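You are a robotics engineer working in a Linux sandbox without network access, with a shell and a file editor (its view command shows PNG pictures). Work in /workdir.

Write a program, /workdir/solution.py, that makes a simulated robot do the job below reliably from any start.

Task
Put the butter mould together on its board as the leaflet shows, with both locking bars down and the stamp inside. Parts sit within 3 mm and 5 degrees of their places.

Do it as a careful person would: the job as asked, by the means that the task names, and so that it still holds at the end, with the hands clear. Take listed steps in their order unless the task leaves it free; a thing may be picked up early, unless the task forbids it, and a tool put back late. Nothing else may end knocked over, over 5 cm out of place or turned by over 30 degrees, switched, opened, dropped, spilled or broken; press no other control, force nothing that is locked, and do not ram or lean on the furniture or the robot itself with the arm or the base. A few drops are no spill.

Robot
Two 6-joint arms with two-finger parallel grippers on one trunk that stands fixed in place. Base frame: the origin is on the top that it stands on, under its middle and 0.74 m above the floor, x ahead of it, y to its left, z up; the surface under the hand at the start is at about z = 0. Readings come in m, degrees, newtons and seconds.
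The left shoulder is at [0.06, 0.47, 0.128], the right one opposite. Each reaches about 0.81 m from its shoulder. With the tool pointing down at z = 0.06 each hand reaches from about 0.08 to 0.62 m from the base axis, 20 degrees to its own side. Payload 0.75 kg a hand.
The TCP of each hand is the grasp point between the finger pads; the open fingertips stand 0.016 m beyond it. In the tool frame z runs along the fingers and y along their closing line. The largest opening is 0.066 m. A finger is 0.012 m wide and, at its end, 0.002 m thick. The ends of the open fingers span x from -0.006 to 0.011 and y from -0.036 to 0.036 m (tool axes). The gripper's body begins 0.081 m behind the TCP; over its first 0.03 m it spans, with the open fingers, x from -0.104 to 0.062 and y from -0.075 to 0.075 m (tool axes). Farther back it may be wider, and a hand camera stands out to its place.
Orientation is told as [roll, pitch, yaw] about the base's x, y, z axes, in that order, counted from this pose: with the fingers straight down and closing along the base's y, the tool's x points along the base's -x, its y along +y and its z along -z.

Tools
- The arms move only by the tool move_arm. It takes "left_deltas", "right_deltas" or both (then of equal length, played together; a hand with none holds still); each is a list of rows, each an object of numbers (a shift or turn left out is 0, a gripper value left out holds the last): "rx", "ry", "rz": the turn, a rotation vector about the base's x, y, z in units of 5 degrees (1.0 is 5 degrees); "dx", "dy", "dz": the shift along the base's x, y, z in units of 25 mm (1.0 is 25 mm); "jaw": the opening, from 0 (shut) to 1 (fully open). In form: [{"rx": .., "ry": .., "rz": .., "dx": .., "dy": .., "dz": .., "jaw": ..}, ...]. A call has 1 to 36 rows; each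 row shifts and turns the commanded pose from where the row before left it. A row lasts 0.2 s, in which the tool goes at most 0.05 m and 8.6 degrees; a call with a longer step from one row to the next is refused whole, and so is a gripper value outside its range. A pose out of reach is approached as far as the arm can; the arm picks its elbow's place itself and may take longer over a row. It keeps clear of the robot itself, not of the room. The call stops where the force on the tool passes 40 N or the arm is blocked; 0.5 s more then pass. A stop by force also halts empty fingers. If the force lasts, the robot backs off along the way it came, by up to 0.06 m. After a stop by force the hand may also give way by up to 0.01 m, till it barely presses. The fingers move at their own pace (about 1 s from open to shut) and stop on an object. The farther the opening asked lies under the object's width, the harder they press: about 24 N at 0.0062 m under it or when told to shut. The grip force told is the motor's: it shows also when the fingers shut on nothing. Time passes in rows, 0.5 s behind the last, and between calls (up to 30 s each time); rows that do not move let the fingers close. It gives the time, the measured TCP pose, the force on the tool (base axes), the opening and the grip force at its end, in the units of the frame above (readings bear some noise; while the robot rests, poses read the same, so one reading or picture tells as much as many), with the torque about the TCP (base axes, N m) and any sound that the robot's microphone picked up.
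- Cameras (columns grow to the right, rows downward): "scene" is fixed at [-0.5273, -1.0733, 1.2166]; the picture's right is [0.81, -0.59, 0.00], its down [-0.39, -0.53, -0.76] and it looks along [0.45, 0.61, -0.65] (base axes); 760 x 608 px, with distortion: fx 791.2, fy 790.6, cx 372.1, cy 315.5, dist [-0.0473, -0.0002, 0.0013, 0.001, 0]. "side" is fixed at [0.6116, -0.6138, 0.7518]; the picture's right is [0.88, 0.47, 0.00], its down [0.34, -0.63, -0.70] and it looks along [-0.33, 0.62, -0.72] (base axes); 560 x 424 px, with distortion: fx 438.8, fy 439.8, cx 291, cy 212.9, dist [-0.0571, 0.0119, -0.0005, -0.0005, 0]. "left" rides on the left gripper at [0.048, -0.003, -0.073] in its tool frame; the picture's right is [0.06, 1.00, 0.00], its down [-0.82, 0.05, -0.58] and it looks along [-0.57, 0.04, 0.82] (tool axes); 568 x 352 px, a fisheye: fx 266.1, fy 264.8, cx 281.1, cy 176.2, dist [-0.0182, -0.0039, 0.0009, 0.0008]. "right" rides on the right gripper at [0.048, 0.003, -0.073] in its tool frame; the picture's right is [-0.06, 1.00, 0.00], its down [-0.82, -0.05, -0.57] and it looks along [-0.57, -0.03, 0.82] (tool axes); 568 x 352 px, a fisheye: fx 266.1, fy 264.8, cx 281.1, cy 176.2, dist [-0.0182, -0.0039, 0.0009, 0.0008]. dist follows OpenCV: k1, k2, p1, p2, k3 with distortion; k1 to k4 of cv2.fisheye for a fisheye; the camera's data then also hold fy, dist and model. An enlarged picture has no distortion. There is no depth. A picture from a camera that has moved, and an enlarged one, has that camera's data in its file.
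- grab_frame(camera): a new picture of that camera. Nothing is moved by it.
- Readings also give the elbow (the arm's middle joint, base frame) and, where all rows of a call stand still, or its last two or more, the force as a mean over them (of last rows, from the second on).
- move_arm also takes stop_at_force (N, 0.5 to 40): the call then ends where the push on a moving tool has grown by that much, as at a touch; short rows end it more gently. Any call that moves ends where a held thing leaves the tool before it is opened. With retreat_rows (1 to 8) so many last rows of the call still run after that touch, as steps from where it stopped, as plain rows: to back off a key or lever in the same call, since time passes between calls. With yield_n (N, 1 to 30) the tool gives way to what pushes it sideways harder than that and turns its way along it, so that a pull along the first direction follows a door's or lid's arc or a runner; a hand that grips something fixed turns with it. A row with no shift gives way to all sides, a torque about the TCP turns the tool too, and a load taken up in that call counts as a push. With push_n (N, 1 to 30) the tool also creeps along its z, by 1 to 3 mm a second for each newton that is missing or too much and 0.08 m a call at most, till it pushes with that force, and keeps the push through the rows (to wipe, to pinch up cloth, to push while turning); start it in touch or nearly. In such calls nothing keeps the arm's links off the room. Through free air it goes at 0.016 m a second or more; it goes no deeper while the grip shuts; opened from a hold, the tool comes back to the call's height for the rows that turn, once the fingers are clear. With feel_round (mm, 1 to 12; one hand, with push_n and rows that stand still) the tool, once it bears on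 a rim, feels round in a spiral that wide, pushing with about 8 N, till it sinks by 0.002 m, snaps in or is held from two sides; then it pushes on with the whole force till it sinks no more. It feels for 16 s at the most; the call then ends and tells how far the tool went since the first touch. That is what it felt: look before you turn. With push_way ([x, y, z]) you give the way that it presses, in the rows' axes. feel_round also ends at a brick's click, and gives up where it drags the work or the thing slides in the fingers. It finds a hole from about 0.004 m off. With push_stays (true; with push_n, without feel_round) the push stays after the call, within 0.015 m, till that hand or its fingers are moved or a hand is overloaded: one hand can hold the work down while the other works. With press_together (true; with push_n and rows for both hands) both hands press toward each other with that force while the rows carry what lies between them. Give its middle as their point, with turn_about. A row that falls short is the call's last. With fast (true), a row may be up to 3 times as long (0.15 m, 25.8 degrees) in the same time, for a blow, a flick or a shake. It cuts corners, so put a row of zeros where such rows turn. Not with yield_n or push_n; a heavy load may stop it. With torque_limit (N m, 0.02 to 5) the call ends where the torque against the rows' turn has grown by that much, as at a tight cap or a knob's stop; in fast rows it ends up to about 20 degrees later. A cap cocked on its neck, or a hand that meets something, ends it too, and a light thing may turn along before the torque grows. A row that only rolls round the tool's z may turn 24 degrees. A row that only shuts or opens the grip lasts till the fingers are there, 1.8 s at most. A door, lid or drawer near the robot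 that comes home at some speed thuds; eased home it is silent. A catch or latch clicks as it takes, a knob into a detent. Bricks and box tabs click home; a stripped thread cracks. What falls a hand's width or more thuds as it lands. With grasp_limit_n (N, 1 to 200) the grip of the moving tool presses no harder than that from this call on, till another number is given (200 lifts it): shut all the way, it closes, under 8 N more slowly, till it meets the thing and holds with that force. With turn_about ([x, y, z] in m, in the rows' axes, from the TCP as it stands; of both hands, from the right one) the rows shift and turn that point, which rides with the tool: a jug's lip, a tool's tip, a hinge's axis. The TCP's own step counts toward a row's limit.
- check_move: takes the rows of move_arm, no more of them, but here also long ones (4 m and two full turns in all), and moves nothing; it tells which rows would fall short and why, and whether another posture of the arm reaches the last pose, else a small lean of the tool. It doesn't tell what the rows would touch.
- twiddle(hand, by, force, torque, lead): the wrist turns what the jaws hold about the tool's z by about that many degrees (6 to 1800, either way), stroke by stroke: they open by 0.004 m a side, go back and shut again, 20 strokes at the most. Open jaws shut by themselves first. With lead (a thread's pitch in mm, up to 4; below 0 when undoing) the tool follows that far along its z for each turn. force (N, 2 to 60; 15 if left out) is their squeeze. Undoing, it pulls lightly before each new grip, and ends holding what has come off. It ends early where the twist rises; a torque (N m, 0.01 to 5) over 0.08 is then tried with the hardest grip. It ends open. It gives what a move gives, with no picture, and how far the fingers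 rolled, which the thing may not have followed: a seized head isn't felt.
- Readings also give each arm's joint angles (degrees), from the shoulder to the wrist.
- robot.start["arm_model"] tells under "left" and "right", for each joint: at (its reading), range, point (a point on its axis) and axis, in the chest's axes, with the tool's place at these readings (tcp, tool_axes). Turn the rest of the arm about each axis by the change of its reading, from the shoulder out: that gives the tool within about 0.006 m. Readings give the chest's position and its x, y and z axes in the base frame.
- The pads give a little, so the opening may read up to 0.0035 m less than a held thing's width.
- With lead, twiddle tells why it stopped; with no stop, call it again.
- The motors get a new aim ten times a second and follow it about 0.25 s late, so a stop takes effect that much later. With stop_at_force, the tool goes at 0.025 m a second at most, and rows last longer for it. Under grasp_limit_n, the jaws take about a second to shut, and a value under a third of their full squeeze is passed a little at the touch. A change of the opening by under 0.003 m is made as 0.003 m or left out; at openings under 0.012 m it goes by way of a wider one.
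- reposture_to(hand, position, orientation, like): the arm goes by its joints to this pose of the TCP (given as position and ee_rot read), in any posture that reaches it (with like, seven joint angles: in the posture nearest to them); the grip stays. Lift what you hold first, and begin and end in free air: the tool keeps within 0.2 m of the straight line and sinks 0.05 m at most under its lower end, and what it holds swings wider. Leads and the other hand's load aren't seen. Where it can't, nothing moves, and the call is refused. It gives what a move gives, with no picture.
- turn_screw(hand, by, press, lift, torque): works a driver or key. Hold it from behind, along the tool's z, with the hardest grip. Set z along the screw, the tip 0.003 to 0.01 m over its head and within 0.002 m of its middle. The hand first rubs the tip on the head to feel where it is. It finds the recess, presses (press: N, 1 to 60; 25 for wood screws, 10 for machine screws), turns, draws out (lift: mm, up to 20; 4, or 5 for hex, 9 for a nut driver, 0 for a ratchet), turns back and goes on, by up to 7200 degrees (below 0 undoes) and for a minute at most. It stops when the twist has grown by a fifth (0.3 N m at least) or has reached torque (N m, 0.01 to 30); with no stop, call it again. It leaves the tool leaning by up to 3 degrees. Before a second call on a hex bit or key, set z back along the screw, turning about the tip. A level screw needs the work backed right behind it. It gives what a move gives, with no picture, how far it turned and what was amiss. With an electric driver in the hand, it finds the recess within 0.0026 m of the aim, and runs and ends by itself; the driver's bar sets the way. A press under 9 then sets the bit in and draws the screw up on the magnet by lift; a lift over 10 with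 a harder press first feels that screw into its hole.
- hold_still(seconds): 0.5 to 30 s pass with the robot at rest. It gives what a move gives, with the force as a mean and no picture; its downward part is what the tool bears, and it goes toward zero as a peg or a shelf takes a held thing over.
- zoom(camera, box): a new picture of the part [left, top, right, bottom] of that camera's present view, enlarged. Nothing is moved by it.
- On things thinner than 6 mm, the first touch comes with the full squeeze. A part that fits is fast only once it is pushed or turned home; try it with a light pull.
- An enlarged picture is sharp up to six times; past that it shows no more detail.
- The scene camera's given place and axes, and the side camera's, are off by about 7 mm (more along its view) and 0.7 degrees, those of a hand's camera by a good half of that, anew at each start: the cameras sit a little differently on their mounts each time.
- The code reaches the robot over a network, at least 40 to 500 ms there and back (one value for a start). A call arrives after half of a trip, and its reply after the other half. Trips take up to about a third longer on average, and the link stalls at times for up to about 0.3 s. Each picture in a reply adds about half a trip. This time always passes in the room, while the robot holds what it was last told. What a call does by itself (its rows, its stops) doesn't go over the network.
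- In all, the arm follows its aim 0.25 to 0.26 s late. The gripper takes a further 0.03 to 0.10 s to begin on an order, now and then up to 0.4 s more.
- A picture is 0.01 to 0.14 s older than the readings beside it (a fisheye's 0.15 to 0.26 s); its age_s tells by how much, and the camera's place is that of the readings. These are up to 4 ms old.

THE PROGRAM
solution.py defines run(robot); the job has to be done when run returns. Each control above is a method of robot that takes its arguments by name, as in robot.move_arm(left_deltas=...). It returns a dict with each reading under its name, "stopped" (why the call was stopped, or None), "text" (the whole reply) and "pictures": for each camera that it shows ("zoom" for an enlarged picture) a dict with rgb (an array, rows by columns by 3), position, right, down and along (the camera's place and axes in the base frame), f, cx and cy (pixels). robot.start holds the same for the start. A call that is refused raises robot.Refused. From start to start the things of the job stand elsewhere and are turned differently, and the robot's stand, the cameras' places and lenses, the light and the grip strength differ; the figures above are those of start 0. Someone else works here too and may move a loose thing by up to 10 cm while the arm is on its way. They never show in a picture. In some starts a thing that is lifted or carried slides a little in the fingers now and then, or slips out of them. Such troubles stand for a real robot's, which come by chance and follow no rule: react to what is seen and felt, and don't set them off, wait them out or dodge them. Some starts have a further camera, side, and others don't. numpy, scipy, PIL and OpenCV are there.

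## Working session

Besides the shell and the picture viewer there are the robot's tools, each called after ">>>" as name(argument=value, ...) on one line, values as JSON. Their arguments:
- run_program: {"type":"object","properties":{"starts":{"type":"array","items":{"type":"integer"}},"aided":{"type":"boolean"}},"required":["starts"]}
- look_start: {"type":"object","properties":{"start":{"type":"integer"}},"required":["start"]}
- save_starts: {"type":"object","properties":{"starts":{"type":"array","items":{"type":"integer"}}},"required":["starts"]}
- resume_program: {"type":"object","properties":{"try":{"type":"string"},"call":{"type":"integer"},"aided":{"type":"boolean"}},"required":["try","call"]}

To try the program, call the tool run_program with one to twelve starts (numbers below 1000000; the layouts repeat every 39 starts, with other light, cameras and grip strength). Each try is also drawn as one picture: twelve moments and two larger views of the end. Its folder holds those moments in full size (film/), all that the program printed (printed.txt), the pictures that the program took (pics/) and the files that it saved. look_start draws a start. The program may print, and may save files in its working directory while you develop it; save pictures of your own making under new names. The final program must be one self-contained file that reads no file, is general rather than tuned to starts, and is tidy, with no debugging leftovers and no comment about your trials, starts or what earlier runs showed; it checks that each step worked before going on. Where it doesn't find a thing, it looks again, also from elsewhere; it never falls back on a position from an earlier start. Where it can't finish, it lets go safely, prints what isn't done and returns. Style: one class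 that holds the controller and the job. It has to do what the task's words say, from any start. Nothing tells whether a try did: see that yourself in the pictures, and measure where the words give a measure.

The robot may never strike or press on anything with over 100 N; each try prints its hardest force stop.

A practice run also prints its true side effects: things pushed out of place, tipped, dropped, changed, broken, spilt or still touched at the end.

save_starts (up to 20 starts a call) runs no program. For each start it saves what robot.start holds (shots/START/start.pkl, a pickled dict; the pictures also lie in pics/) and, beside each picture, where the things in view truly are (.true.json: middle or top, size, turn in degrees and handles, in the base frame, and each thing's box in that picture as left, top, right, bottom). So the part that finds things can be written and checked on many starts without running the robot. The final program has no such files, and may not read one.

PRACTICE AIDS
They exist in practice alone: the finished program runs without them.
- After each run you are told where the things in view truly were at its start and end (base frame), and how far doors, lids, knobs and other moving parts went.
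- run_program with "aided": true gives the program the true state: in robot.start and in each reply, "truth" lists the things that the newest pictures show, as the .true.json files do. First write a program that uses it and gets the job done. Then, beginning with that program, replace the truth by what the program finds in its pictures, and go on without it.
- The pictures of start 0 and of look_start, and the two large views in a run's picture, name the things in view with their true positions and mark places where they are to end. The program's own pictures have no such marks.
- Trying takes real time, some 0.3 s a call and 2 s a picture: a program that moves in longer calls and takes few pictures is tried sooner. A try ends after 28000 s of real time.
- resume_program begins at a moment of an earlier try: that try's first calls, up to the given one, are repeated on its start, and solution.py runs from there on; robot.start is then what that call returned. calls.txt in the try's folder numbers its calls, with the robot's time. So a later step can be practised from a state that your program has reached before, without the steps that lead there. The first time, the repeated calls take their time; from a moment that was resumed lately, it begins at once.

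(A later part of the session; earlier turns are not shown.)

```bash
cd /workdir && cat src/f_survey.py src/g_job.py
```

```text
    # ---- Finding the parts ----

    def cover(self, view, parts, margin=0):
        """The pixels that the parts take up, grown or shrunk by a margin in pixels."""
        mask = np.zeros(view.wood.shape, np.uint8)
        for part in parts:
            for low, high in self.models[part.kind].hull:
                uv, local = self.project(view, carry(part.T, box_points(low, high, 30 * MM)))
                if (local[:, 2] > 0.02).any():
                    cv2.fillConvexPoly(mask, cv2.convexHull(np.round(uv[local[:, 2] > 0.02]).astype(np.int32)), 1)
        return (cv2.dilate if margin > 0 else cv2.erode)(mask, np.ones((2 * abs(margin) + 1,) * 2)) > 0

    def values_at(self, view, image, points):
        uv, local = self.project(view, points)
        return sample(image.astype(np.float32), uv) * (local[..., 2] > 0.02)

    def from_above(self, view, image, height):
        """A picture's values at the cells of the map, at a height over the table."""
        return self.values_at(view, image, lattice(MAP_X, MAP_Y, [height])).reshape(len(MAP_X), -1)

    @staticmethod
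    def rectangles(evidence, length, width, least):
        """The poses, the best first, at which a rectangle of the map is filled and its surroundings are not."""
        half = int(np.hypot(length, width) / 2 / CELL) + 4
        offsets = lattice(*[np.arange(-half, half + 1) * CELL] * 2, [0])
        yaws = np.linspace(0, np.pi, int(length / CELL), endpoint=False)
        scores = []
        for yaw in yaws:
            beyond = (np.abs(carry(upright(0, 0, 0, -yaw), offsets)[:, :2]) - [length / 2, width / 2]).max(1) / CELL
            inside, ring = np.clip(-beyond, 0, 1), np.clip(1.5 - np.abs(beyond - 2), 0, 1)
            scores.append(cv2.filter2D(evidence, -1, (inside / inside.sum() - ring / ring.sum()).reshape(2 * half + 1, -1)))
        score, turn = np.max(scores, axis=0), np.argmax(scores, axis=0)
        peaks = np.argwhere((score > least) & (score == cv2.dilate(score, np.ones((9, 9)))))
        peaks = sorted(map(tuple, peaks), key=lambda peak: -score[peak])
        return [upright(MAP_X[i], MAP_Y[j], 0, yaws[turn[i, j]]) for i, j in peaks[:4]]

    def patches(self, view, size):
        """Poses on the table at which a box would fill a patch of wood that nothing known explains."""
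        image = 1.0 * (view.wood & ~self.cover(view, self.parts)) - view.table
        evidence = np.min([self.from_above(view, image, share * size[2]) for share in (0.1, 0.35, 0.65, 0.9)], axis=0)
        return self.rectangles(np.minimum(evidence, 2 * self.table - 1), size[0], size[1], 0.9)

    def guesses(self, view, part):
        """The poses that a lost part may have. One that was seen before may have fallen over since."""
        model = self.models[part.kind]
        turns = [upright(0, 0, 0, turn) for turn in (0, np.pi)[:1 + (part.kind == "side")]]
        spots = self.patches(view, model.size)
        if part is self.board:
            return [max(T, T @ upright(0, 0, 0, np.pi), key=lambda way: way[:3, 0] @ part.T[:3, 0]) for T in spots]
        poses = [T @ turn for T in spots for turn in turns]
        if part.T is None:
            return poses
        middle, boxes = np.array([0, 0, model.size[2] / 2]), self.obstacles()
        centres = [raised(T, middle[2]) for T in spots[:2]]
        centres += [raised(T, model.size[1] / 2) for T in self.patches(view, model.size[[0, 2, 1]])[:2]]
        for centre, turn, sign, roll in itertools.product(centres, turns, (-1, 1), (FALLEN[part.kind],) + LEANING):
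            T = centre @ turn @ pose(turn=(sign * roll * DEG, 0, 0)) @ pose(-middle)
            sight = centre[:3, 3] - view.eye.T[:3, 3]
            T = pose(sight * (self.grounded(part.kind, T)[2, 3] - T[2, 3]) / sight[2]) @ T
            if roll not in LEANING or abs(self.clearance([T], boxes, model.body)[0]) < 10 * MM:
                poses.append(T)
        return poses + [self.squared(part.kind, part.T)]

    def assess(self, view, group, T):
        """Fits a part, with those that it carries, to the picture from a guess. Gives (quality, pose)."""
        moved = 0 if group[0].T is None else min(np.linalg.norm((T - group[0].T)[:2, 3]), 0.07)
        group = [Record(kind=part.kind, seat=part.seat, T=T if part.seat is None else T @ part.seat) for part in group]
        vertical = np.abs(T[2, :3]) > 0.999
        doubt = spread(10 - 7 * vertical, 0.1 + 8 * vertical) if vertical.any() else spread(6, 8)
        ties = [(group[0], None, T, doubt)] + [self.tie(part, board=group[0]) for part in group[1:]]
        edges = self.adjust([view], group, ties, (10, 7, 5, 3, 2, 2))
        unknown = ~self.cover(view, self.parts, 1)
        inner, around = self.cover(view, group, -2), self.cover(view, group, 4) & ~self.cover(view, group, 2)
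        uv, local = self.project(view, carry(group[0].T, self.models[group[0].kind].body))
        shown = ((uv > 0) & (uv < view.size) & (local[:, 2:] > 0.02)).all(1).mean() * share_of(unknown & ~view.robot, inner)
        flaws = share_of(~view.wood, inner & unknown & ~view.robot) + share_of(view.wood & unknown, around)
        unlikely = (share_of(view.table, around) < 0.3) + 0.02 * (not vertical.any()) + 0.3 * moved * (T[2, 2] < 0.999)
        return self.support(edges, group[0]) - 0.8 * flaws - max(0.75 - shown, 0) / 2 - unlikely, group[0].T

    def discover(self, view):
        """Takes in the lost parts that the picture shows, the surest first."""
        while True:
            options = []
            for part in {part.kind: part for part in self.lost if part.seat is None}.values():
                group = [part] + [other for other in self.lost if part is self.board and other.seat is not None]
                options += [(*self.assess(view, group, T), group) for T in self.guesses(view, part)]
            quality, T, group = max(options, key=lambda option: option[0], default=(0, None, None))
            if quality < 0.84:
                return
            for part in group:
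                part.T = T if part.seat is None else T @ part.seat
            self.parts, self.lost = self.parts + group, without(self.lost, group)

    def find_seated(self, view):
        """Takes in a part that was lost above its place and has dropped into it."""
        for part in [part for part in self.lost if part.T is not None and self.board in self.parts]:
            for seat in self.free_seats(part.kind):
                trial = Record(kind=part.kind, T=self.board.T @ seat, seat=seat)
                if part in self.lost and (np.abs(gap(trial.T, part.T)) < spread((30, 30, 150), 45)).all():
                    if self.support(self.adjust([view], [trial], [self.tie(trial)], (3, 2)), trial, 30) > 0.85:
                        part.T, part.seat = trial.T, seat
                        self.parts, self.lost = self.parts + [part], without(self.lost, [part])

    def forget(self, part):
        """Counts a part as lost, and with the board all that it carries."""
        part.seat = None
        gone = [other for other in self.parts if other is part or part is self.board and other.seat is not None]
        self.parts, self.lost = without(self.parts, gone), self.lost + gone

    def drop_absent(self, view):
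        """Forgets the parts in whose place the picture shows the table."""
        for part in without(self.parts, [arm.held for arm in self.arms]):
            inner = self.cover(view, [part], -2) & ~view.robot
            if part in self.parts and inner.sum() > 150 and share_of(view.table, inner) > (0.1 if part is self.board else 0.35):
                self.forget(part)

    def align(self, view, doubt):
        """Fits a camera to the parts that are known. Gives whether it shows enough of them."""
        eye, start, parts = view.eye, view.eye.T, without(self.parts, [arm.held for arm in self.arms])
        self.turn_eye(view, parts, 3 * np.hypot(doubt[3], doubt[0] / start[2, 3]))
        edges = self.adjust([view], parts, [(eye, None, start, doubt)], WIDE_SPANS)
        aligned = sum(e.outline.sum() * (self.support(edges, e.part) > 0.6) for e in edges) > 50
        if not aligned:
            eye.T = start
        return aligned

    def scan(self):
        """Takes a round of pictures with all cameras and searches them. Gives the views that could be placed."""
        missed = [part.T[:3, 3] * [1, 1, 0] for part in self.lost if part.T is not None and self.parts]
        close = [arm.eye for arm in self.arms if arm.eye.doubt[3] < 0.7 * DEG
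                 and any(np.hypot(*(place - arm.tool[:3, 3])[:2]) < 0.15 for place in missed)]
        eyes = list(dict.fromkeys(close + self.fixed[:1] + [arm.eye for arm in self.arms] + self.fixed))
        priors, known, views = [(eye, None, eye.T, eye.doubt) for eye in eyes], list(self.parts), []
        for eye in eyes:
            if eye in self.fixed:
                balls = [(place, 0.18) for place in missed[:2]] + [((0.22, y, 0), 0.4) for y in (0, -0.3, 0.3)]
                pictures = [self.snap_around(eye, *ball) for ball in balls]
            else:
                pictures = [self.snap(eye, shares) for shares in (WIDE, NEAR)]
            for view in filter(None, pictures):
                placed = any(other.eye is eye for other in views)
                if placed or self.align(view, eye.doubt + spread(0 if known else 15, 0)) or eye in close + self.fixed[:1]:
                    views.append(view)
                    self.drop_absent(view)
                    self.find_seated(view)
                    self.discover(view)
                    ties = [self.tie(part, 1 if part in known else 30) for part in self.parts]
                    self.adjust(views, self.parts, priors + ties, (5, 3, 2, 2))
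        for eye in self.fixed:
            if len(self.parts) > 3 and any(view.eye is eye for view in views):
                eye.doubt = spread(1, 0.05)
        for arm in self.arms:
            if any(view.eye is arm.eye for view in views):
                self.learn_bias(arm, arm.eye.T @ inv(arm.mount))
        return views

    def find_leaflet(self, views):
        """The leaflet stands on the part of the table where the cameras see paper and none sees the table."""
        table = np.max([self.from_above(view, view.table, 0) for view in views], axis=0) > 0.5
        paper = np.max([self.from_above(view, view.paper | view.wood, 0) for view in views], axis=0)
        outline = max(cv2.findContours(table.astype(np.uint8), cv2.RETR_EXTERNAL, cv2.CHAIN_APPROX_SIMPLE)[0], key=cv2.contourArea)
        within = cv2.fillConvexPoly(np.zeros(table.shape, np.uint8), cv2.convexHull(outline), 1)
        self.table = within.astype(np.float32)
        width, depth = LEAFLET_FOOT
        for T in self.rectangles(np.where(table, -1, paper * within).astype(np.float32), width, depth, 0.8)[:1]:
            back = np.sign(T[:2, 1] @ (T[:2, 3] - self.board.T[:2, 3]))
            front = T @ upright(0, -back * depth / 2, 0, back * np.pi / 2)
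            options = np.array([front @ upright(x * MM, y * MM, 0, yaw * DEG) for x, y, yaw in lattice(
                np.arange(-12, 13, 4), np.arange(-60, 61, 5), np.arange(-3, 4))])
            score = 0
            for margin, weight in ((-5 * MM, -2), (5 * MM, 1)):
                rim = np.r_[lattice([0], np.linspace(-0.48, 0.48, 10) * width, [-margin]),
                            lattice([0], [-width / 2 - margin, width / 2 + margin], np.linspace(0.01, 0.2, 8))]
                points = carry(pose(turn=(0, LEAFLET_LEAN, 0)), rim) @ options[:, :3, :3].transpose(0, 2, 1) + options[:, None, :3, 3]
                score += weight * sum(self.values_at(view, view.table, points).sum(1) for view in views)
            self.leaflet = options[score.argmax()]
            self.wall = upright(0, 0, 0, np.round(yaw_of(front) / (np.pi / 2)) * np.pi / 2)
            self.wall[:3, 3] = self.wall[:3, 0] * (lattice(MAP_X, MAP_Y, [0])[within.ravel() > 0] @ self.wall[:3, 0]).max()

    def stations(self):
        """Places (arm, pose) to look from: over the spots where parts were lost, then round the table."""
        places = []
        for part in [part for part in self.lost if part.T is not None][:1]:
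            arm = min(self.arms, key=lambda arm: self.to_polar(arm, part.T)[1])
            bearing, distance = self.to_polar(arm, part.T)[:2]
            places += [(arm, bearing, np.clip(distance, 0.24, 0.5), roll) for roll in (0, 120 * DEG, -120 * DEG)]
        places += [(arm, -np.sign(arm.shoulder[1]) * bearing * DEG, 0.27, 0) for bearing in (50, 85, 20, 115) for arm in self.arms]
        places = [(arm, self.from_polar(arm, [bearing, distance, 0.2, roll, 0, 0])) for arm, bearing, distance, roll in places]
        return [(arm, goal) for arm, goal in places if self.stance(arm, [goal], self.obstacles(arm.held)) < 3]

    def survey(self):
        """Finds the lost parts and the leaflet, looking from more places as long as something is missing."""
        for step, (arm, goal) in enumerate([(None, None)] * 2 + self.stations()):
            for other in without(self.arms, [arm]) if step else []:
                self.park(other)
            if arm:
                self.travel(arm, goal)
            views = self.scan()
            if self.leaflet is None and self.board in self.parts:
                self.find_leaflet(views + [self.snap(self.fixed[0], WIDE)])
            if not self.lost and (self.leaflet is not None or step):
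                return
        raise RuntimeError("cannot find the " + " and the ".join(part.kind for part in self.lost))

    # ---- Planning ----

    def holds(self, kind, T):
        """The ways to hold a part that rests at the pose T, with the turns in which it can then be set down.

        A part that lies flat is taken by its edges and stood on end. One that stands on end is
        taken aslant by its faces and stood upright. Only an upright one is taken to its place.
        """
        _, thickness, height = self.models[kind].size
        frame, width, depth, behind = pose((0, 0, GRIP_HEIGHT[kind] * MM)), GRIP_WIDTH[kind] * MM, 60 * MM, 0
        turns, tilts, shifts, rests = (0, 180), (24, 32, 40, 48, 56), (0, -20, 20), [np.eye(4)]
        if T[2, 2] > 0.75:
            turns, tilts, depth = range(0, 360, 30 if kind == "stamp" else 180), (0, 8, 16, 24, 32), 46 * MM
            shifts = {"side": (0, -25, 25), "bar": (0, -10, 10)}.get(kind, (0,))
        elif kind == "stamp":
            turns, tilts, shifts = (90, 270), (56, 64, 72), (0,)
        elif tilt_of(T, 0) > 45 * DEG:
            up = np.sign(T[2, 1])
            frame = pose((0, up * (1.5 * MM - thickness / 2), height / 2), (-up * np.pi / 2, 0, 0))
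            width, depth, behind, tilts = height, 30 * MM, FINGERTIP, (18, 26, 34, 40)
            shifts = {"end": (-20, 20), "bar": (0, -10, 10)}.get(kind, (0,))
            rests = [self.grounded(kind, pose(turn=(0, sign * np.pi / 2, 0))) for sign in (-1, 1)]
        holds = [Record(T=frame @ upright(shift * MM, 0, 0, turn * DEG) @ pose(turn=(0, tilt * DEG, 0)) @ raised(DOWN, behind),
                        cost=2 * bool(shift), width=width, depth=depth, rests=rests, seats=T[2, 2] > 0.75)
                 for turn in turns for tilt in {*tilts, *np.negative(tilts)} for shift in shifts]
        boxes = [(np.eye(4), *box) for box in self.models[kind].hull]
        room = self.clearance([hold.T for hold in holds], boxes, self.hand_points[self.hand_points[:, 2] < -59 * MM])
        return [hold for hold, free in zip(holds, room)
                if free > 4 * MM and max(carry(rest @ hold.T, self.hand_points)[:, 2].min() for rest in rests) > 6 * MM]

    def presses(self, part):
        """The ways to press the shut fingertips on a part, as holds of no width."""
        holds = []
        for share in (0, -0.4, 0.4):
            above = carry(raised(part.T, 0.2), self.models[part.kind].size * [share, 0, 0.5])
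            top = above - [0, 0, 0.2 * self.ray_hits(above, above - [[0, 0, 0.2]], [part])[0]]
            holds += [inv(part.T) @ upright(*top, turn) @ pose(turn=(0, tilt, 0)) @ raised(DOWN, FINGERTIP)
                      for turn, tilt in lattice(range(0, 360, 45), (0, -20, 20)) * DEG]
        return [Record(T=T, cost=0, width=0, depth=25 * MM, seats=False) for T in holds]

    def stance(self, arm, tools, boxes, load=None):
        """The cost of working at the first of the poses, coming from the others. The camera had best see the table."""
        cost = (off_down(tools[0]) / (17 * DEG)) ** 2 + (max(off_down(tools[0] @ arm.mount) - 60 * DEG, 0) / (12 * DEG)) ** 2
        strain = max(self.strain(arm, tool) for tool in tools)
        return np.inf if strain >= 100 else cost + strain + self.crowding(self.hand_clearance(tools, boxes, load).min())

    def pick_options(self, part, T, holds=None):
        """The ways (cost, arm, hold) to take a part that rests at the pose T, the cheapest first."""
        boxes, options = self.obstacles(part), []
        for hold, arm in itertools.product(holds or self.holds(part.kind, T), self.arms):
            tools = [T @ hold.T, withdrawn(T, hold.T, 0.04 if hold.seats else hold.depth + APPROACH)]
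            options.append((hold.cost + self.stance(arm, tools, boxes, FINGER_POINTS), arm, hold))
        return sorted((option for option in options if option[0] < 60), key=lambda option: option[0])

    def best_move(self, part, options, goals, lift):
        """The cheapest (cost, arm, hold, goal) that brings the part from one of the options to one of the goals."""
        best, boxes = (np.inf, None, None, None), self.obstacles(part)
        for (cost, arm, hold), goal in itertools.product(options, goals):
            if cost < best[0]:
                total = cost + self.stance(arm, [goal @ hold.T, withdrawn(goal, hold.T, lift)], boxes)
                best = min(best, (total, arm, hold, goal), key=lambda option: option[0])
        return best

    @staticmethod
    def seats(kind):
        """The poses on the board in which a part fills one of its places: only a side has one way round."""
        return [upright(x * MM, y * MM, z * MM, (turn + more) * DEG) for x, y, z, turn in PLACES[kind]
                for more in (0, 180)[:1 + (kind != "side")]]

    def seated(self, kind):
        return [part for part in self.parts if part.kind == kind and part.seat is not None]

    def own_seat(self, part):
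        return min(self.seats(part.kind), key=lambda seat: np.abs(seat - part.seat).sum())

    def free_seats(self, kind):
        return [seat for seat in self.seats(kind)
                if all(np.linalg.norm((seat - part.seat)[:3, 3]) > 0.01 for part in self.seated(kind))]

    def wedged(self):
        return [side for side in self.seated("side") if tilt_of(side.seat) > JAMMED / 2]

    def on_table(self, poses, points):
        """For each pose, whether the points that it carries are well within the table's edges."""
        inner = cv2.erode(self.table, np.ones((21, 21)), borderValue=0)
        cells = (np.array([carry(T, points) for T in poses])[..., :2] - [MAP_X[0], MAP_Y[0]]) / CELL
        return sample(inner, cells[..., ::-1]).min(1) > 0.5

    def haul(self, part):
        """A move that draws a part over the table, led by the fingertips on it, to where it can be taken."""
        model, boxes = self.models[part.kind], self.obstacles(part)
        middle, options = carry(part.T, model.size * [0, 0, 0.5]), self.pick_options(part, part.T, self.presses(part))
        best = (np.inf, None, None, None)
        for distance, bearing in lattice((0.06, 0.11), np.arange(0, 360, 20) * DEG):
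            way = upright(0, 0, 0, bearing)[:3, 0]
            path = [pose(way * share) @ part.T for share in np.linspace(0, distance, 8)]
            room = self.clearance(path, boxes, model.body)
            if room.min() > min(room[0], 10 * MM) - 2 * MM and self.on_table(path[-1:], model.body)[0]:
                leading = [option for option in options if way @ ((part.T @ option[2].T)[:3, 3] - middle) > -10 * MM]
                first = self.best_move(part, leading, path[-1:], 0.04)
                onward = self.pick_options(part, self.squared(part.kind, path[-1])) or [(np.inf, None, None)]
                best = min(best, (first[0] + onward[0][0], *first[1:]), key=lambda option: option[0])
        return best

    def relay(self, part, options, goals, lift):
        """A move that sets the part down on a free spot, from where one of the arms gets it on toward a goal."""
        hold, body = options[0][2], self.models[part.kind].body
        cells = lattice(MAP_X, MAP_Y)[self.table.ravel() > 0]
        far = np.max([np.linalg.norm(cells - arm.shoulder[:2], axis=1) for arm in self.arms], axis=0)
        chosen = self.random.choice(np.flatnonzero(far < 0.8), 1500)
        spots = [upright(*cells[k], 0, self.random.uniform(0, 2 * np.pi)) @ hold.rests[k % len(hold.rests)] for k in chosen]
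        room = self.clearance(spots, self.obstacles(part), body) * self.on_table(spots, body)
        cramped = np.maximum(0.06 - room, 0) + np.maximum((0.14 if hold.seats else 0.22) - np.hypot(*cells[chosen].T), 0)
        order = np.argsort(np.maximum(far[chosen], 0.52 if hold.seats else 0.7) + 2 * cramped)
        best = (np.inf, None, None, None)
        for index in order[room[order] > 0.02][:150]:
            first = self.best_move(part, options, [spots[index]], 0.04)
            total = first[0] + self.crowding(room[index] / 2)
            if total < best[0]:
                onward = self.pick_options(part, spots[index]) or [(np.inf, None, None)]
                total += self.best_move(part, onward, goals, lift)[0] if spots[index][2, 2] > 0.5 else onward[0][0]
                best = min(best, (total, *first[1:]), key=lambda option: option[0])
            if best[0] < 1.5:
                break
        return best

    def plan(self, kind):
        """The next move for a part of this kind: (part, arm, hold, goal, seat). Only its last move has a seat."""
        goals, lift = [self.board.T @ seat for seat in self.free_seats(kind)], ENTRIES[kind][0][0] * MM + 0.01
        held = [(arm.held, [(0, arm, Record(**{**vars(arm.hold), "T": inv(arm.grip)}))]) for arm in self.arms if arm.held]
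        loose = [part for part in self.parts if part.kind == kind and part.seat is None]
        moves = [(self.best_move(part, [option for option in options if option[2].seats], goals, lift), part, options)
                 for part, options in held or [(part, self.pick_options(part, part.T)) for part in loose]]
        for move, part, options in sorted(moves, key=lambda item: item[0][0]):
            direct = move
            if move[0] > 6 and options:
                other = self.relay(part, options, goals, lift)
                move = other if other[0] + 5 < move[0] else move
            taking = min((option[0] for option in options if option[1:] == move[1:3]), default=np.inf)
            if taking > 15 and not held:
                other = self.haul(part)
                move = other if other[0] + 5 < taking else move
            if move[1]:
                return (part, *move[1:], inv(self.board.T) @ move[3] if move is direct else None)
        raise RuntimeError(f"no arm can bring the {kind} to its place")
```

```bash
cd /workdir && cat src/h_act.py src/dev.py build.py
```

```text
    # ---- Taking and setting ----

    def confirm(self, arm, part, zooms, fixed=False):
        """Looks at a part from the hand, and makes sure that it is where it was thought to be."""
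        edges = self.look(arm, part.T[:3, 3], zooms, fixed)
        if self.support(edges, part) < 0.6:
            if part is not arm.held:
                self.forget(part)
            raise LookupError(f"the {part.kind} is not where it was")
        return edges

    def check_way_round(self, part, edges):
        """Makes sure that the part's grooves and notches are on the sides on which they were thought to be."""
        middle, others = pose((0, 0, self.models[part.kind].size[2] / 2)), without(self.parts, [part])
        fits = [(self.support(edges, part) + 0.03, part)]
        for axis in np.eye(3):
            turned = Record(kind=part.kind, T=part.T @ middle @ pose(turn=axis * np.pi) @ inv(middle))
            seen = [self.visible_edges(e.view, turned, others + [turned]) for e in edges if e.part is part]
            if turned.T[2, 2] > -0.7:
                fits.append((self.support([self.match_edges(e, 2.5) for e in seen if len(e.point)], turned), turned))
        best = max(fits, key=lambda fit: fit[0])[1]
        if best is not part:
            part.T = best.T
            raise LookupError(f"the {part.kind} is the other way round")

    def pick(self, arm, part, hold):
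        self.travel(arm, withdrawn(part.T, hold.T, hold.depth + APPROACH), hold.width + 30 * MM)
        self.confirm(arm, part, (WIDE,))
        self.settle(arm, withdrawn(part.T, hold.T, hold.depth), spread((3, 3, 5), 1.5), hold.width + 15 * MM)
        edges = self.confirm(arm, part, (NEAR,))
        if part.kind in ("side", "bar"):
            self.check_way_round(part, edges)
        if not hold.seats:
            self.settle(arm, withdrawn(part.T, hold.T, hold.depth - 6 * MM), spread((1, 1, 3), 1))
            self.confirm(arm, part, (NEAR, WIDE))
        arrived = self.settle(arm, part.T @ hold.T, spread((1.2, 1.2, 2), 1))
        if arrived:
            self.set_fingers(arm, 0)
        if not arrived or abs(arm.opening - hold.width + 1 * MM) > 3 * MM:
            arm.mishaps.append(arm.tool)
            raise LookupError(f"the fingers missed the {part.kind}")
        arm.held, arm.hold, arm.grip, arm.taken_from = part, hold, inv(arm.tool) @ part.T, part.T
        self.follow(arm, [raised(arm.tool, 0.04)])
        self.confirm(arm, part, (NEAR, WIDE))

    def unload(self, arm):
        """Takes back the push with which the hand bears on something."""
        self.send(arm, [np.r_[0, 0, np.clip(arm.force[2] / STIFFNESS, 0, 12 * MM), 0, 0, 0]])

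    def release(self, arm, seat):
        """Takes the load off the part, opens the fingers a little and draws them off it."""
        self.unload(arm)
        part, arm.held = arm.held, None
        part.seat, part.T = seat, self.squared(part.kind, part.T) if seat is None else part.T
        self.set_fingers(arm, arm.hold.width + (10 if part.kind == "bar" and seat is not None else 18) * MM)
        self.follow(arm, [withdrawn(part.T, inv(part.T) @ arm.tool, distance) for distance in (0.015, 0.05)])

    def true_seat(self, part, seat):
        """The seat's pose, moved with the grooves and notches of the sides as these really stand."""
        sides = self.seated("side")
        if part.kind == "side":
            return self.board.T @ seat
        nominal = np.array([[seat[0, 3], side.seat[1, 3], 70 * MM] for side in sides])
        actual = np.array([carry(inv(self.board.T) @ side.T @ inv(side.seat), point) for side, point in zip(sides, nominal)])
        shift, line = (actual - nominal).mean(0), actual[1] - actual[0]
        return self.board.T @ pose(seat[:3, 3] + shift * [1, 1, 0], (0, 0, -line[0] / line[1])) @ pose(-seat[:3, 3]) @ seat

    def steer(self, arm, goal, sink, gain, turns=(1, 1, 1)):
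        """One step that sinks the held part and corrects its place and its turn toward the goal."""
        T = arm.held.T
        miss = twist(T, goal)
        turn = gap(T, goal)[3:]
        turn = T[:3, :3] @ (np.sign(turn) * np.clip(0.8 * (np.abs(turn) - 0.25 * DEG), 0, 2.5 * DEG) * turns)
        shift = np.r_[np.clip(gain * miss[:2], -4 * MM, 4 * MM), -sink]
        self.nudge(arm, np.r_[shift + np.cross(turn, arm.tool[:3, 3] - T[:3, 3]), turn])

    def work_in(self, arm, seat, lead):
        """Lowers the held part along its entry, feeling sideways where it rests on a rim. Gives whether it got home."""
        part, stuck, baseline = arm.held, 0, []
        for height, shift, tilt in ENTRIES[part.kind]:
            level = 0
            for _ in range(24):
                frame = self.true_seat(part, seat) @ lead
                goal = frame @ pose((shift * MM, 0, height * MM), (0, tilt * DEG, 0)) @ inv(lead)
                miss = carry(inv(frame), part.T[:3, 3]) - [shift * MM, 0, height * MM]
                load = arm.force[2] - np.median(baseline or [arm.force[2]])
                self.trace(part, frame, lead, height, load, stuck)
                if load < 3:
                    stuck, level = 0, level + (miss[2] < 0.9 * MM)
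                    if height and miss[2] < 0.9 * MM and (abs(miss[0]) < 0.8 * MM or level > 3):
                        break
                    sink = np.clip(miss[2] - 4 * MM, 2 * MM, 6 * MM) if height == 0 or miss[2] > 2 * MM else max(miss[2], 0)
                    self.steer(arm, goal, sink, 0.6)
                    if len(baseline) < 3:
                        baseline.append(arm.force[2])
                elif height == 0 and miss[2] < 1.5 * MM:
                    return True
                elif stuck < len(SEARCH):
                    if stuck % 4 == 0 and self.support(self.look(arm, goal[:3, 3], (NEAR,)), self.board) < 0.5:
                        return False
                    goal = frame @ pose((0, SEARCH[stuck] * MM, 0)) @ inv(frame) @ goal
                    self.steer(arm, goal, np.clip((4.5 - load) / STIFFNESS, 0, 1 * MM), 1.0, (1, 0, 1))
                    stuck += 1
                else:
                    return False
            else:
                return False
        return False

    def trace(self, *a):
        pass

    def insert(self, arm, seat):
        """Sets the held part into its place and lets go of it. Gives whether that worked."""
        part = arm.held
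        height, shift, tilt = ENTRIES[part.kind][0]
        lead = upright(0, 0, 0, 90 * DEG if part.kind == "stamp" else 0)
        if (inv(arm.grip) @ arm.mount)[:3, 3] @ lead[:3, 0] < 0:
            lead = lead @ upright(0, 0, 0, np.pi)

        def above(extra):
            start = lead @ pose((shift * MM, 0, height * MM + extra), (0, tilt * DEG, 0)) @ inv(lead)
            return self.true_seat(part, seat) @ start @ inv(arm.grip)

        self.travel(arm, above(0.03))
        self.confirm(arm, self.board, (NEAR, WIDE))
        for _ in range(5):
            self.settle(arm, above(0.011), spread((2, 2, 4), 1))
            edges = self.confirm(arm, self.board, (NEAR, WIDE), fixed=True)
            if self.wedged():
                break
            if self.support(edges, part) > 0.65 and self.work_in(arm, seat, lead):
                self.steer(arm, part.T, 2.5 * MM, 0)
                self.look(arm, part.T[:3, 3], (NEAR, WIDE))
                body = self.models[part.kind].body
                if (carry(inv(self.board.T @ seat) @ part.T, body) - body)[:, 2].max() < 3 * MM:
                    self.release(arm, seat)
                    return True
            self.unload(arm)
            self.follow(arm, [raised(arm.tool, above(0.011)[2, 3] - arm.tool[2, 3])], pace=8 * MM)
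        return False

    def set_down(self, arm, goal):
        """Sets the held part on the table, square to it."""
        self.travel(arm, raised(goal, 0.035) @ inv(arm.grip))
        for height in (0.018, 0.01):
            self.look(arm, arm.held.T[:3, 3], (NEAR, WIDE), fixed=True)
            self.settle(arm, raised(goal, height) @ inv(arm.grip), spread((5, 5, 4), 0.8))
        baseline = arm.force[2]
        for _ in range(14):
            self.steer(arm, goal, 2.5 * MM, 0)
            if arm.force[2] - baseline > (3.5 if arm.held.T[2, 3] - goal[2, 3] < 3 * MM else 8):
                break
        self.release(arm, None)

    def drag(self, arm, part, hold, goal):
        """Presses the shut fingertips on a part and draws it to the goal. It may turn on the way, so it is found anew."""
        self.travel(arm, withdrawn(part.T, hold.T, hold.depth + APPROACH), 0)
        self.confirm(arm, part, (NEAR, WIDE))
        self.settle(arm, withdrawn(part.T, hold.T, 5 * MM), spread(2, 2))
        self.send(arm, np.zeros((6, 6)), push_n=6)
        self.send(arm, [twist(part.T, goal) / 14] * 14, push_n=6)
        self.follow(arm, [raised(arm.tool, 0.1)], 30 * MM)
        part.T = goal
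        self.forget(part)
        self.survey()

    def straighten(self, side):
        """Closes the fingers loosely round a side that has wedged aslant, so that it stands up again."""
        seat = self.own_seat(side)
        options = self.pick_options(side, self.board.T @ seat)
        if not options:
            raise RuntimeError("no arm can straighten a side")
        _, arm, hold = options[0]
        self.park(*without(self.arms, [arm]))
        self.travel(arm, withdrawn(self.board.T @ seat, hold.T, hold.depth + APPROACH), hold.width + 30 * MM)
        for depth in (hold.depth, 0):
            self.confirm(arm, self.board, (NEAR, WIDE))
            self.settle(arm, withdrawn(self.board.T @ seat, hold.T, depth), spread((1.2, 1.2, 3), 1))
        for play in (1, 18):
            self.set_fingers(arm, hold.width + play * MM)
        self.follow(arm, [raised(arm.tool, 0.05)])
        self.confirm(arm, self.board, (NEAR, WIDE))
        if side in self.wedged():
            arm.mishaps.append(self.board.T @ seat @ hold.T)
            raise LookupError("a side still stands aslant")

    def move_part(self, kind):
        part, arm, hold, goal, seat = self.plan(kind)
        self.park(*without(self.arms, [arm]))
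        if hold.width == 0:
            return self.drag(arm, part, hold, goal)
        if arm.held is None:
            self.pick(arm, part, hold)
        if seat is None:
            self.set_down(arm, goal)
        elif not self.insert(arm, seat):
            arm.mishaps.append(goal @ hold.T)
            self.set_down(arm, self.squared(kind, arm.taken_from))
            raise LookupError(f"the {kind} did not go into its place")
        self.confirm(arm, part, (NEAR, WIDE))

    # ---- The job ----

    def draw_back(self):
        """Lifts the hands straight up and clear of the parts; an empty hand first lets go of what it may touch."""
        for arm in self.arms:
            if arm.tool[2, 3] < 0.15:
                if arm.held is None and arm.opening < 35 * MM:
                    self.set_fingers(arm, max(arm.opening + 10 * MM, 26 * MM))
                self.follow(arm, [raised(arm.tool, 0.17 - arm.tool[2, 3])], pace=10 * MM)

    def left_to_do(self):
        return [kind for kind in PLACES for part in self.parts + self.lost
                if part.kind == kind and (part.seat is None or part in self.lost)]

    def assemble(self):
        for _ in range(SETBACKS):
            try:
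                self.draw_back()
                self.survey()
                while self.left_to_do():
                    if self.wedged() and not any(arm.held for arm in self.arms):
                        self.straighten(self.wedged()[0])
                    else:
                        self.move_part(self.left_to_do()[0])
                return
            except LookupError as setback:
                print(f"Looking again: {setback}.")
        raise RuntimeError("too many setbacks")

    def put_away(self, arm):
        """Puts back what the hand still holds and takes the arm out of the way."""
        for _ in range(3):
            try:
                self.draw_back()
                if arm.held:
                    self.set_down(arm, self.squared(arm.held.kind, arm.taken_from))
                return self.park(arm)
            except (LookupError, self.robot.Refused) as trouble:
                print(f"While clearing away: {trouble}.")

    def job(self):
        try:
            for arm in self.arms:
                self.find_mount(arm)
            self.assemble()
            print("The mould is put together.")
        except (RuntimeError, self.robot.Refused) as trouble:
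            print(f"Giving up: {trouble}. Not in place: {', '.join(self.left_to_do())}.")
        for arm in self.arms:
            self.put_away(arm)

import time, pickle, os, traceback, sys, builtins
if __name__!='lib':
    import types; sys.modules['lib']=types.ModuleType('lib'); sys.modules['lib'].Record=Record; Record.__module__='lib'
KIND={'mould board':'board','grooved mould side':'side','mould end':'end','notched locking bar':'bar','butter stamp':'stamp'}
def fmt(g): return '[%6.2f %6.2f %6.2f |%6.2f %6.2f %6.2f]'%(*(g[:3]/MM),*(g[3:]/DEG))
def true_things(start):
    import json,glob
    th={}
    for f in glob.glob(f'/workdir/shots/{start%39}/pics/*.true.json'):
        for t in json.load(open(f))['things']: th[(t['name'],tuple(t['centre']))]=t
    return list(th.values())
def true_parts(things):
    return [Record(kind=KIND[t['name']],seat=None,T=upright(*t['centre'][:2],0,(t['yaw']+(90 if KIND[t['name']] in('end','bar') else 0))*DEG)) for t in things if t['name'] in KIND]
def true_leaflet(things):
    for t in things:
        if 'leaflet' in t['name']: return upright(*t['centre'][:2],0,(t['yaw']+90)*DEG)@pose((-.0965,0,0))
def overlay(view,edges):
    im=(255*np.clip(view.rgb[:,:,::-1]/255,0,1)**.7).astype('u1'); s=1.5
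    im=cv2.resize(im,None,fx=s,fy=s,interpolation=cv2.INTER_CUBIC)
    for e in edges:
        if e.view is view:
            for uv,o,f,fr in zip(e.uv,e.miss,e.found,e.free):
                c=(0,0,255) if not f else (0,255,255) if abs(o)>1 else (255,255,0) if fr else (0,255,0)
                cv2.circle(im,tuple(np.round(((uv+.5)*s-.5)*8).astype(int)),7,c,-1,cv2.LINE_AA,3)
    return im
class Spy:
    def __init__(s,robot): s.r=robot; s.start=robot.start; s.n=0; s.Refused=robot.Refused; s.last=robot.start; s.wall=0
    def __getattr__(s,k):
        def f(**a):
            s.n+=1; t=time.time(); r=getattr(s.r,k)(**a); s.wall+=time.time()-t
            if 't' in r and 'left_position' in r: s.last=r
            if __name__!='lib':
                with open('o/rec.pkl','ab') as file: pickle.dump((s.n,k,a,{**r,'pictures':{c:{x:y for x,y in p.items() if x!='rgb'} for c,p in r.get('pictures',{}).items()}}),file)
            m=re.search(r'[^\n]*\(row \d+:[^\n]*',r.get('text',''))
            if m and 'stretched' not in m[0]: open('out.txt','a').write('%4d      SHORT %s %d rows: %s\n'%(s.n,k,len(list(a.values())[0]),re.sub(r'(, \d+){3,}',' ..',m[0])[:200]))
            return r
        return f
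class Dev(MouldBuilder):
    def __init__(self,robot):
        self.t0=time.time(); self.nlook=0; os.makedirs('o',exist_ok=True)
        super().__init__(Spy(robot))
        if __name__!='lib': pickle.dump(robot.start,open('o/start.pkl','wb'))
    def P(self,*a):
        open('out.txt','a').write('%4d %4.0f '%(self.robot.n,time.time()-self.t0)+' '.join(('%.3f'%x if isinstance(x,float) else str(x)) for x in a)+'\n')
    def cheat(self):
        th=true_things(int(os.getcwd().split('start')[-1].split('_')[0]))
        self.parts=true_parts(th); self.board=[p for p in self.parts if p.kind=='board'][0]; self.leaflet=true_leaflet(th); self.lost=[]
    def look(self,arm,centre,*a,**k):
        before=arm.tool; grip=arm.grip; state=pickle.dumps((self.parts,self.board,self.arms,self.fixed)) if KEEP else None
        edges=super().look(arm,centre,*a,**k)
        views=list({id(e.view):e.view for e in edges}.values()); parts=list({id(e.part):e.part for e in edges}.values())
        self.P('  look',arm.name[0],len(views),'d',fmt(twist(before,arm.tool)),'grip '+fmt(gap(grip,arm.grip)) if arm.held else '',' '.join('%s%s%.2f'%(p.kind[:2],'*' if p is arm.held else '',self.support(edges,p)) for p in parts))
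        if views:
            ims=[overlay(v,edges) for v in views]; h=max(i.shape[0] for i in ims)
            cv2.imwrite('o/%04d.jpg'%self.robot.n,np.hstack([np.pad(i,((0,h-i.shape[0]),(0,0),(0,0))) for i in ims]),[1,88])
        if KEEP: open('o/%04d.pkl'%self.robot.n,'wb').write(state)
        return edges
    def send(self,arm,moves,opening=None,**k):
        before=arm.read
        try: super().send(arm,moves,opening,**k)
        except LookupError as e: self.P('  STOPPED',e,self.robot.last['stopped']); raise
        with open('sends.txt','a') as f:
            print(self.robot.n,arm.name[0],len(moves),*np.round(self.joint_moves(arm,twist(before,arm.read))/DEG,2),*np.round(arm.read[:3,3]*1000,1),*arm.force,arm.opening,file=f)
    def trace(self,part,frame,lead,height,load,stuck):
        self.P('   step',part.kind,'to',height,fmt(gap(frame,part.T@lead)),'load %.1f'%load,'stuck %d'%stuck if stuck else '')
    def plan(self,kind):
        pickle.dump({k:v for k,v in vars(self).items() if k not in ('robot','t0','models') and not callable(v)},open('o/state_%d.pkl'%self.robot.n,'wb'))
        r=super().plan(kind); part,arm,hold,goal,seat=r; grip=hold.T
        self.P('PLAN',kind,arm.name,'lean %.0f>%.0f'%(tilt_of(part.T@grip)/DEG,tilt_of(goal@grip)/DEG),'up',np.round(part.T[2,:3],2),np.round(grip[:3,3]*1000),'from',np.round(part.T[:2,3],3),'to',np.round(goal[:3,3],3),'DRAG' if not hold.width else 'RELAY' if seat is None else '')
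        return r
    def work_in(self,arm,seat,lead):
        n=self.robot.n; r=super().work_in(arm,seat,lead); self.P('WORK',arm.held.kind,r,'calls',self.robot.n-n); return r
    def release(self,arm,seat):
        p=arm.held
        if seat is not None: self.P('RELEASE',fmt(gap(self.board.T@seat,p.T)),arm.force,'board',np.round(self.board.T[:2,3]*1000,1))
        else: self.P('SETDOWN',np.round(p.T[2,:3],3),'low %.1f'%(carry(p.T,self.models[p.kind].body)[:,2].min()/MM),arm.force)
        super().release(arm,seat)
    def scan(self):
        views=super().scan()
        self.P('SCAN',''.join(v.eye.name[0] if v.eye.name!='side' else 'x' for v in views),'lost',[p.kind for p in self.lost],' '.join('%s(%.0f,%.0f,%.0f%s)'%(p.kind[:2],*p.T[:2,3]/MM,yaw_of(p.T)/DEG,'' if p.T[2,2]>.999 else ' up%s'%np.round(p.T[2,:3],2)) for p in self.parts if p.seat is None))
        edges=[self.match_edges(e,2.5) for e in self.edges_of(views,self.parts)]
        ims=[cv2.resize(overlay(v,edges),(700,620),interpolation=cv2.INTER_AREA) for v in views]
        while len(ims)%3: ims.append(ims[0]*0)
        cv2.imwrite('o/%04d.jpg'%self.robot.n,np.vstack([np.hstack(ims[k:k+3]) for k in range(0,len(ims),3)]),[1,88])
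        return views
    def find_lean(self,side,views):
        a=tilt_of(side.seat); super().find_lean(side,views)
        if abs(a-tilt_of(side.seat))>.01: self.P('LEAN',tilt_of(side.seat)/DEG,fmt(gap(self.board.T@self.own_seat(side),side.T)))
    def straighten(self,side):
        self.P('STRAIGHTEN'); super().straighten(side)
    def forget(self,part):
        self.P('FORGET',part.kind,np.round(part.T[:3,3],3)); super().forget(part)
#EXP
KEEP=False
RESUME=None
SETBACKS=8
VERBOSE=False
def run(robot):
    if RESUME:
        d=Dev.__new__(Dev); vars(d).update(pickle.load(open('/workdir/runs/%s/o/state_%d.pkl'%RESUME,'rb'))); os.makedirs('o',exist_ok=True)
        d.robot=Spy(robot); d.robot.n=RESUME[1]; d.t0=time.time(); d.models={k:d.build_model(k) for k in SHAPES}; d.find_mount=lambda arm:None
        first=[1]; survey=d.survey; back=d.draw_back
        d.draw_back=lambda:None if d.robot.n==RESUME[1] else back()
        d.survey=lambda:None if d.robot.n==RESUME[1] and not d.lost else survey()
    else: d=Dev(robot)
    def say(*a,**k):
        if 'file' not in k: d.P('SAY',*a)
        builtins.print(*a,**k)
    globals()['print']=say
    try:
        if CHEAT: d.cheat()
        d.job()
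    except Exception:
        d.P(traceback.format_exc()); print(traceback.format_exc()[-600:])
    d.P('END sim',d.robot.last['t'],'robot wall',d.robot.wall)
import sys,glob,os
os.chdir('/workdir/src')
core=''.join(open(f).read() for f in sorted(glob.glob('[a-h]_*.py')))
a=sys.argv[1:]
if a and a[0]=='final':
    out=core+'\ndef run(robot):\n    MouldBuilder(robot).job()\n'
else:
    exp=[x for x in a if x.endswith('.py')]
    out=core+open('dev.py').read().replace('#EXP',open(exp[0]).read() if exp else '')+'CHEAT=%s\n'%('cheat' in a)+''.join(x+'\n' for x in a if '=' in x)
compile(out,'solution.py','exec')
open('/workdir/'+('lib.py' if 'lib' in a else 'solution.py'),'w').write(out)
```

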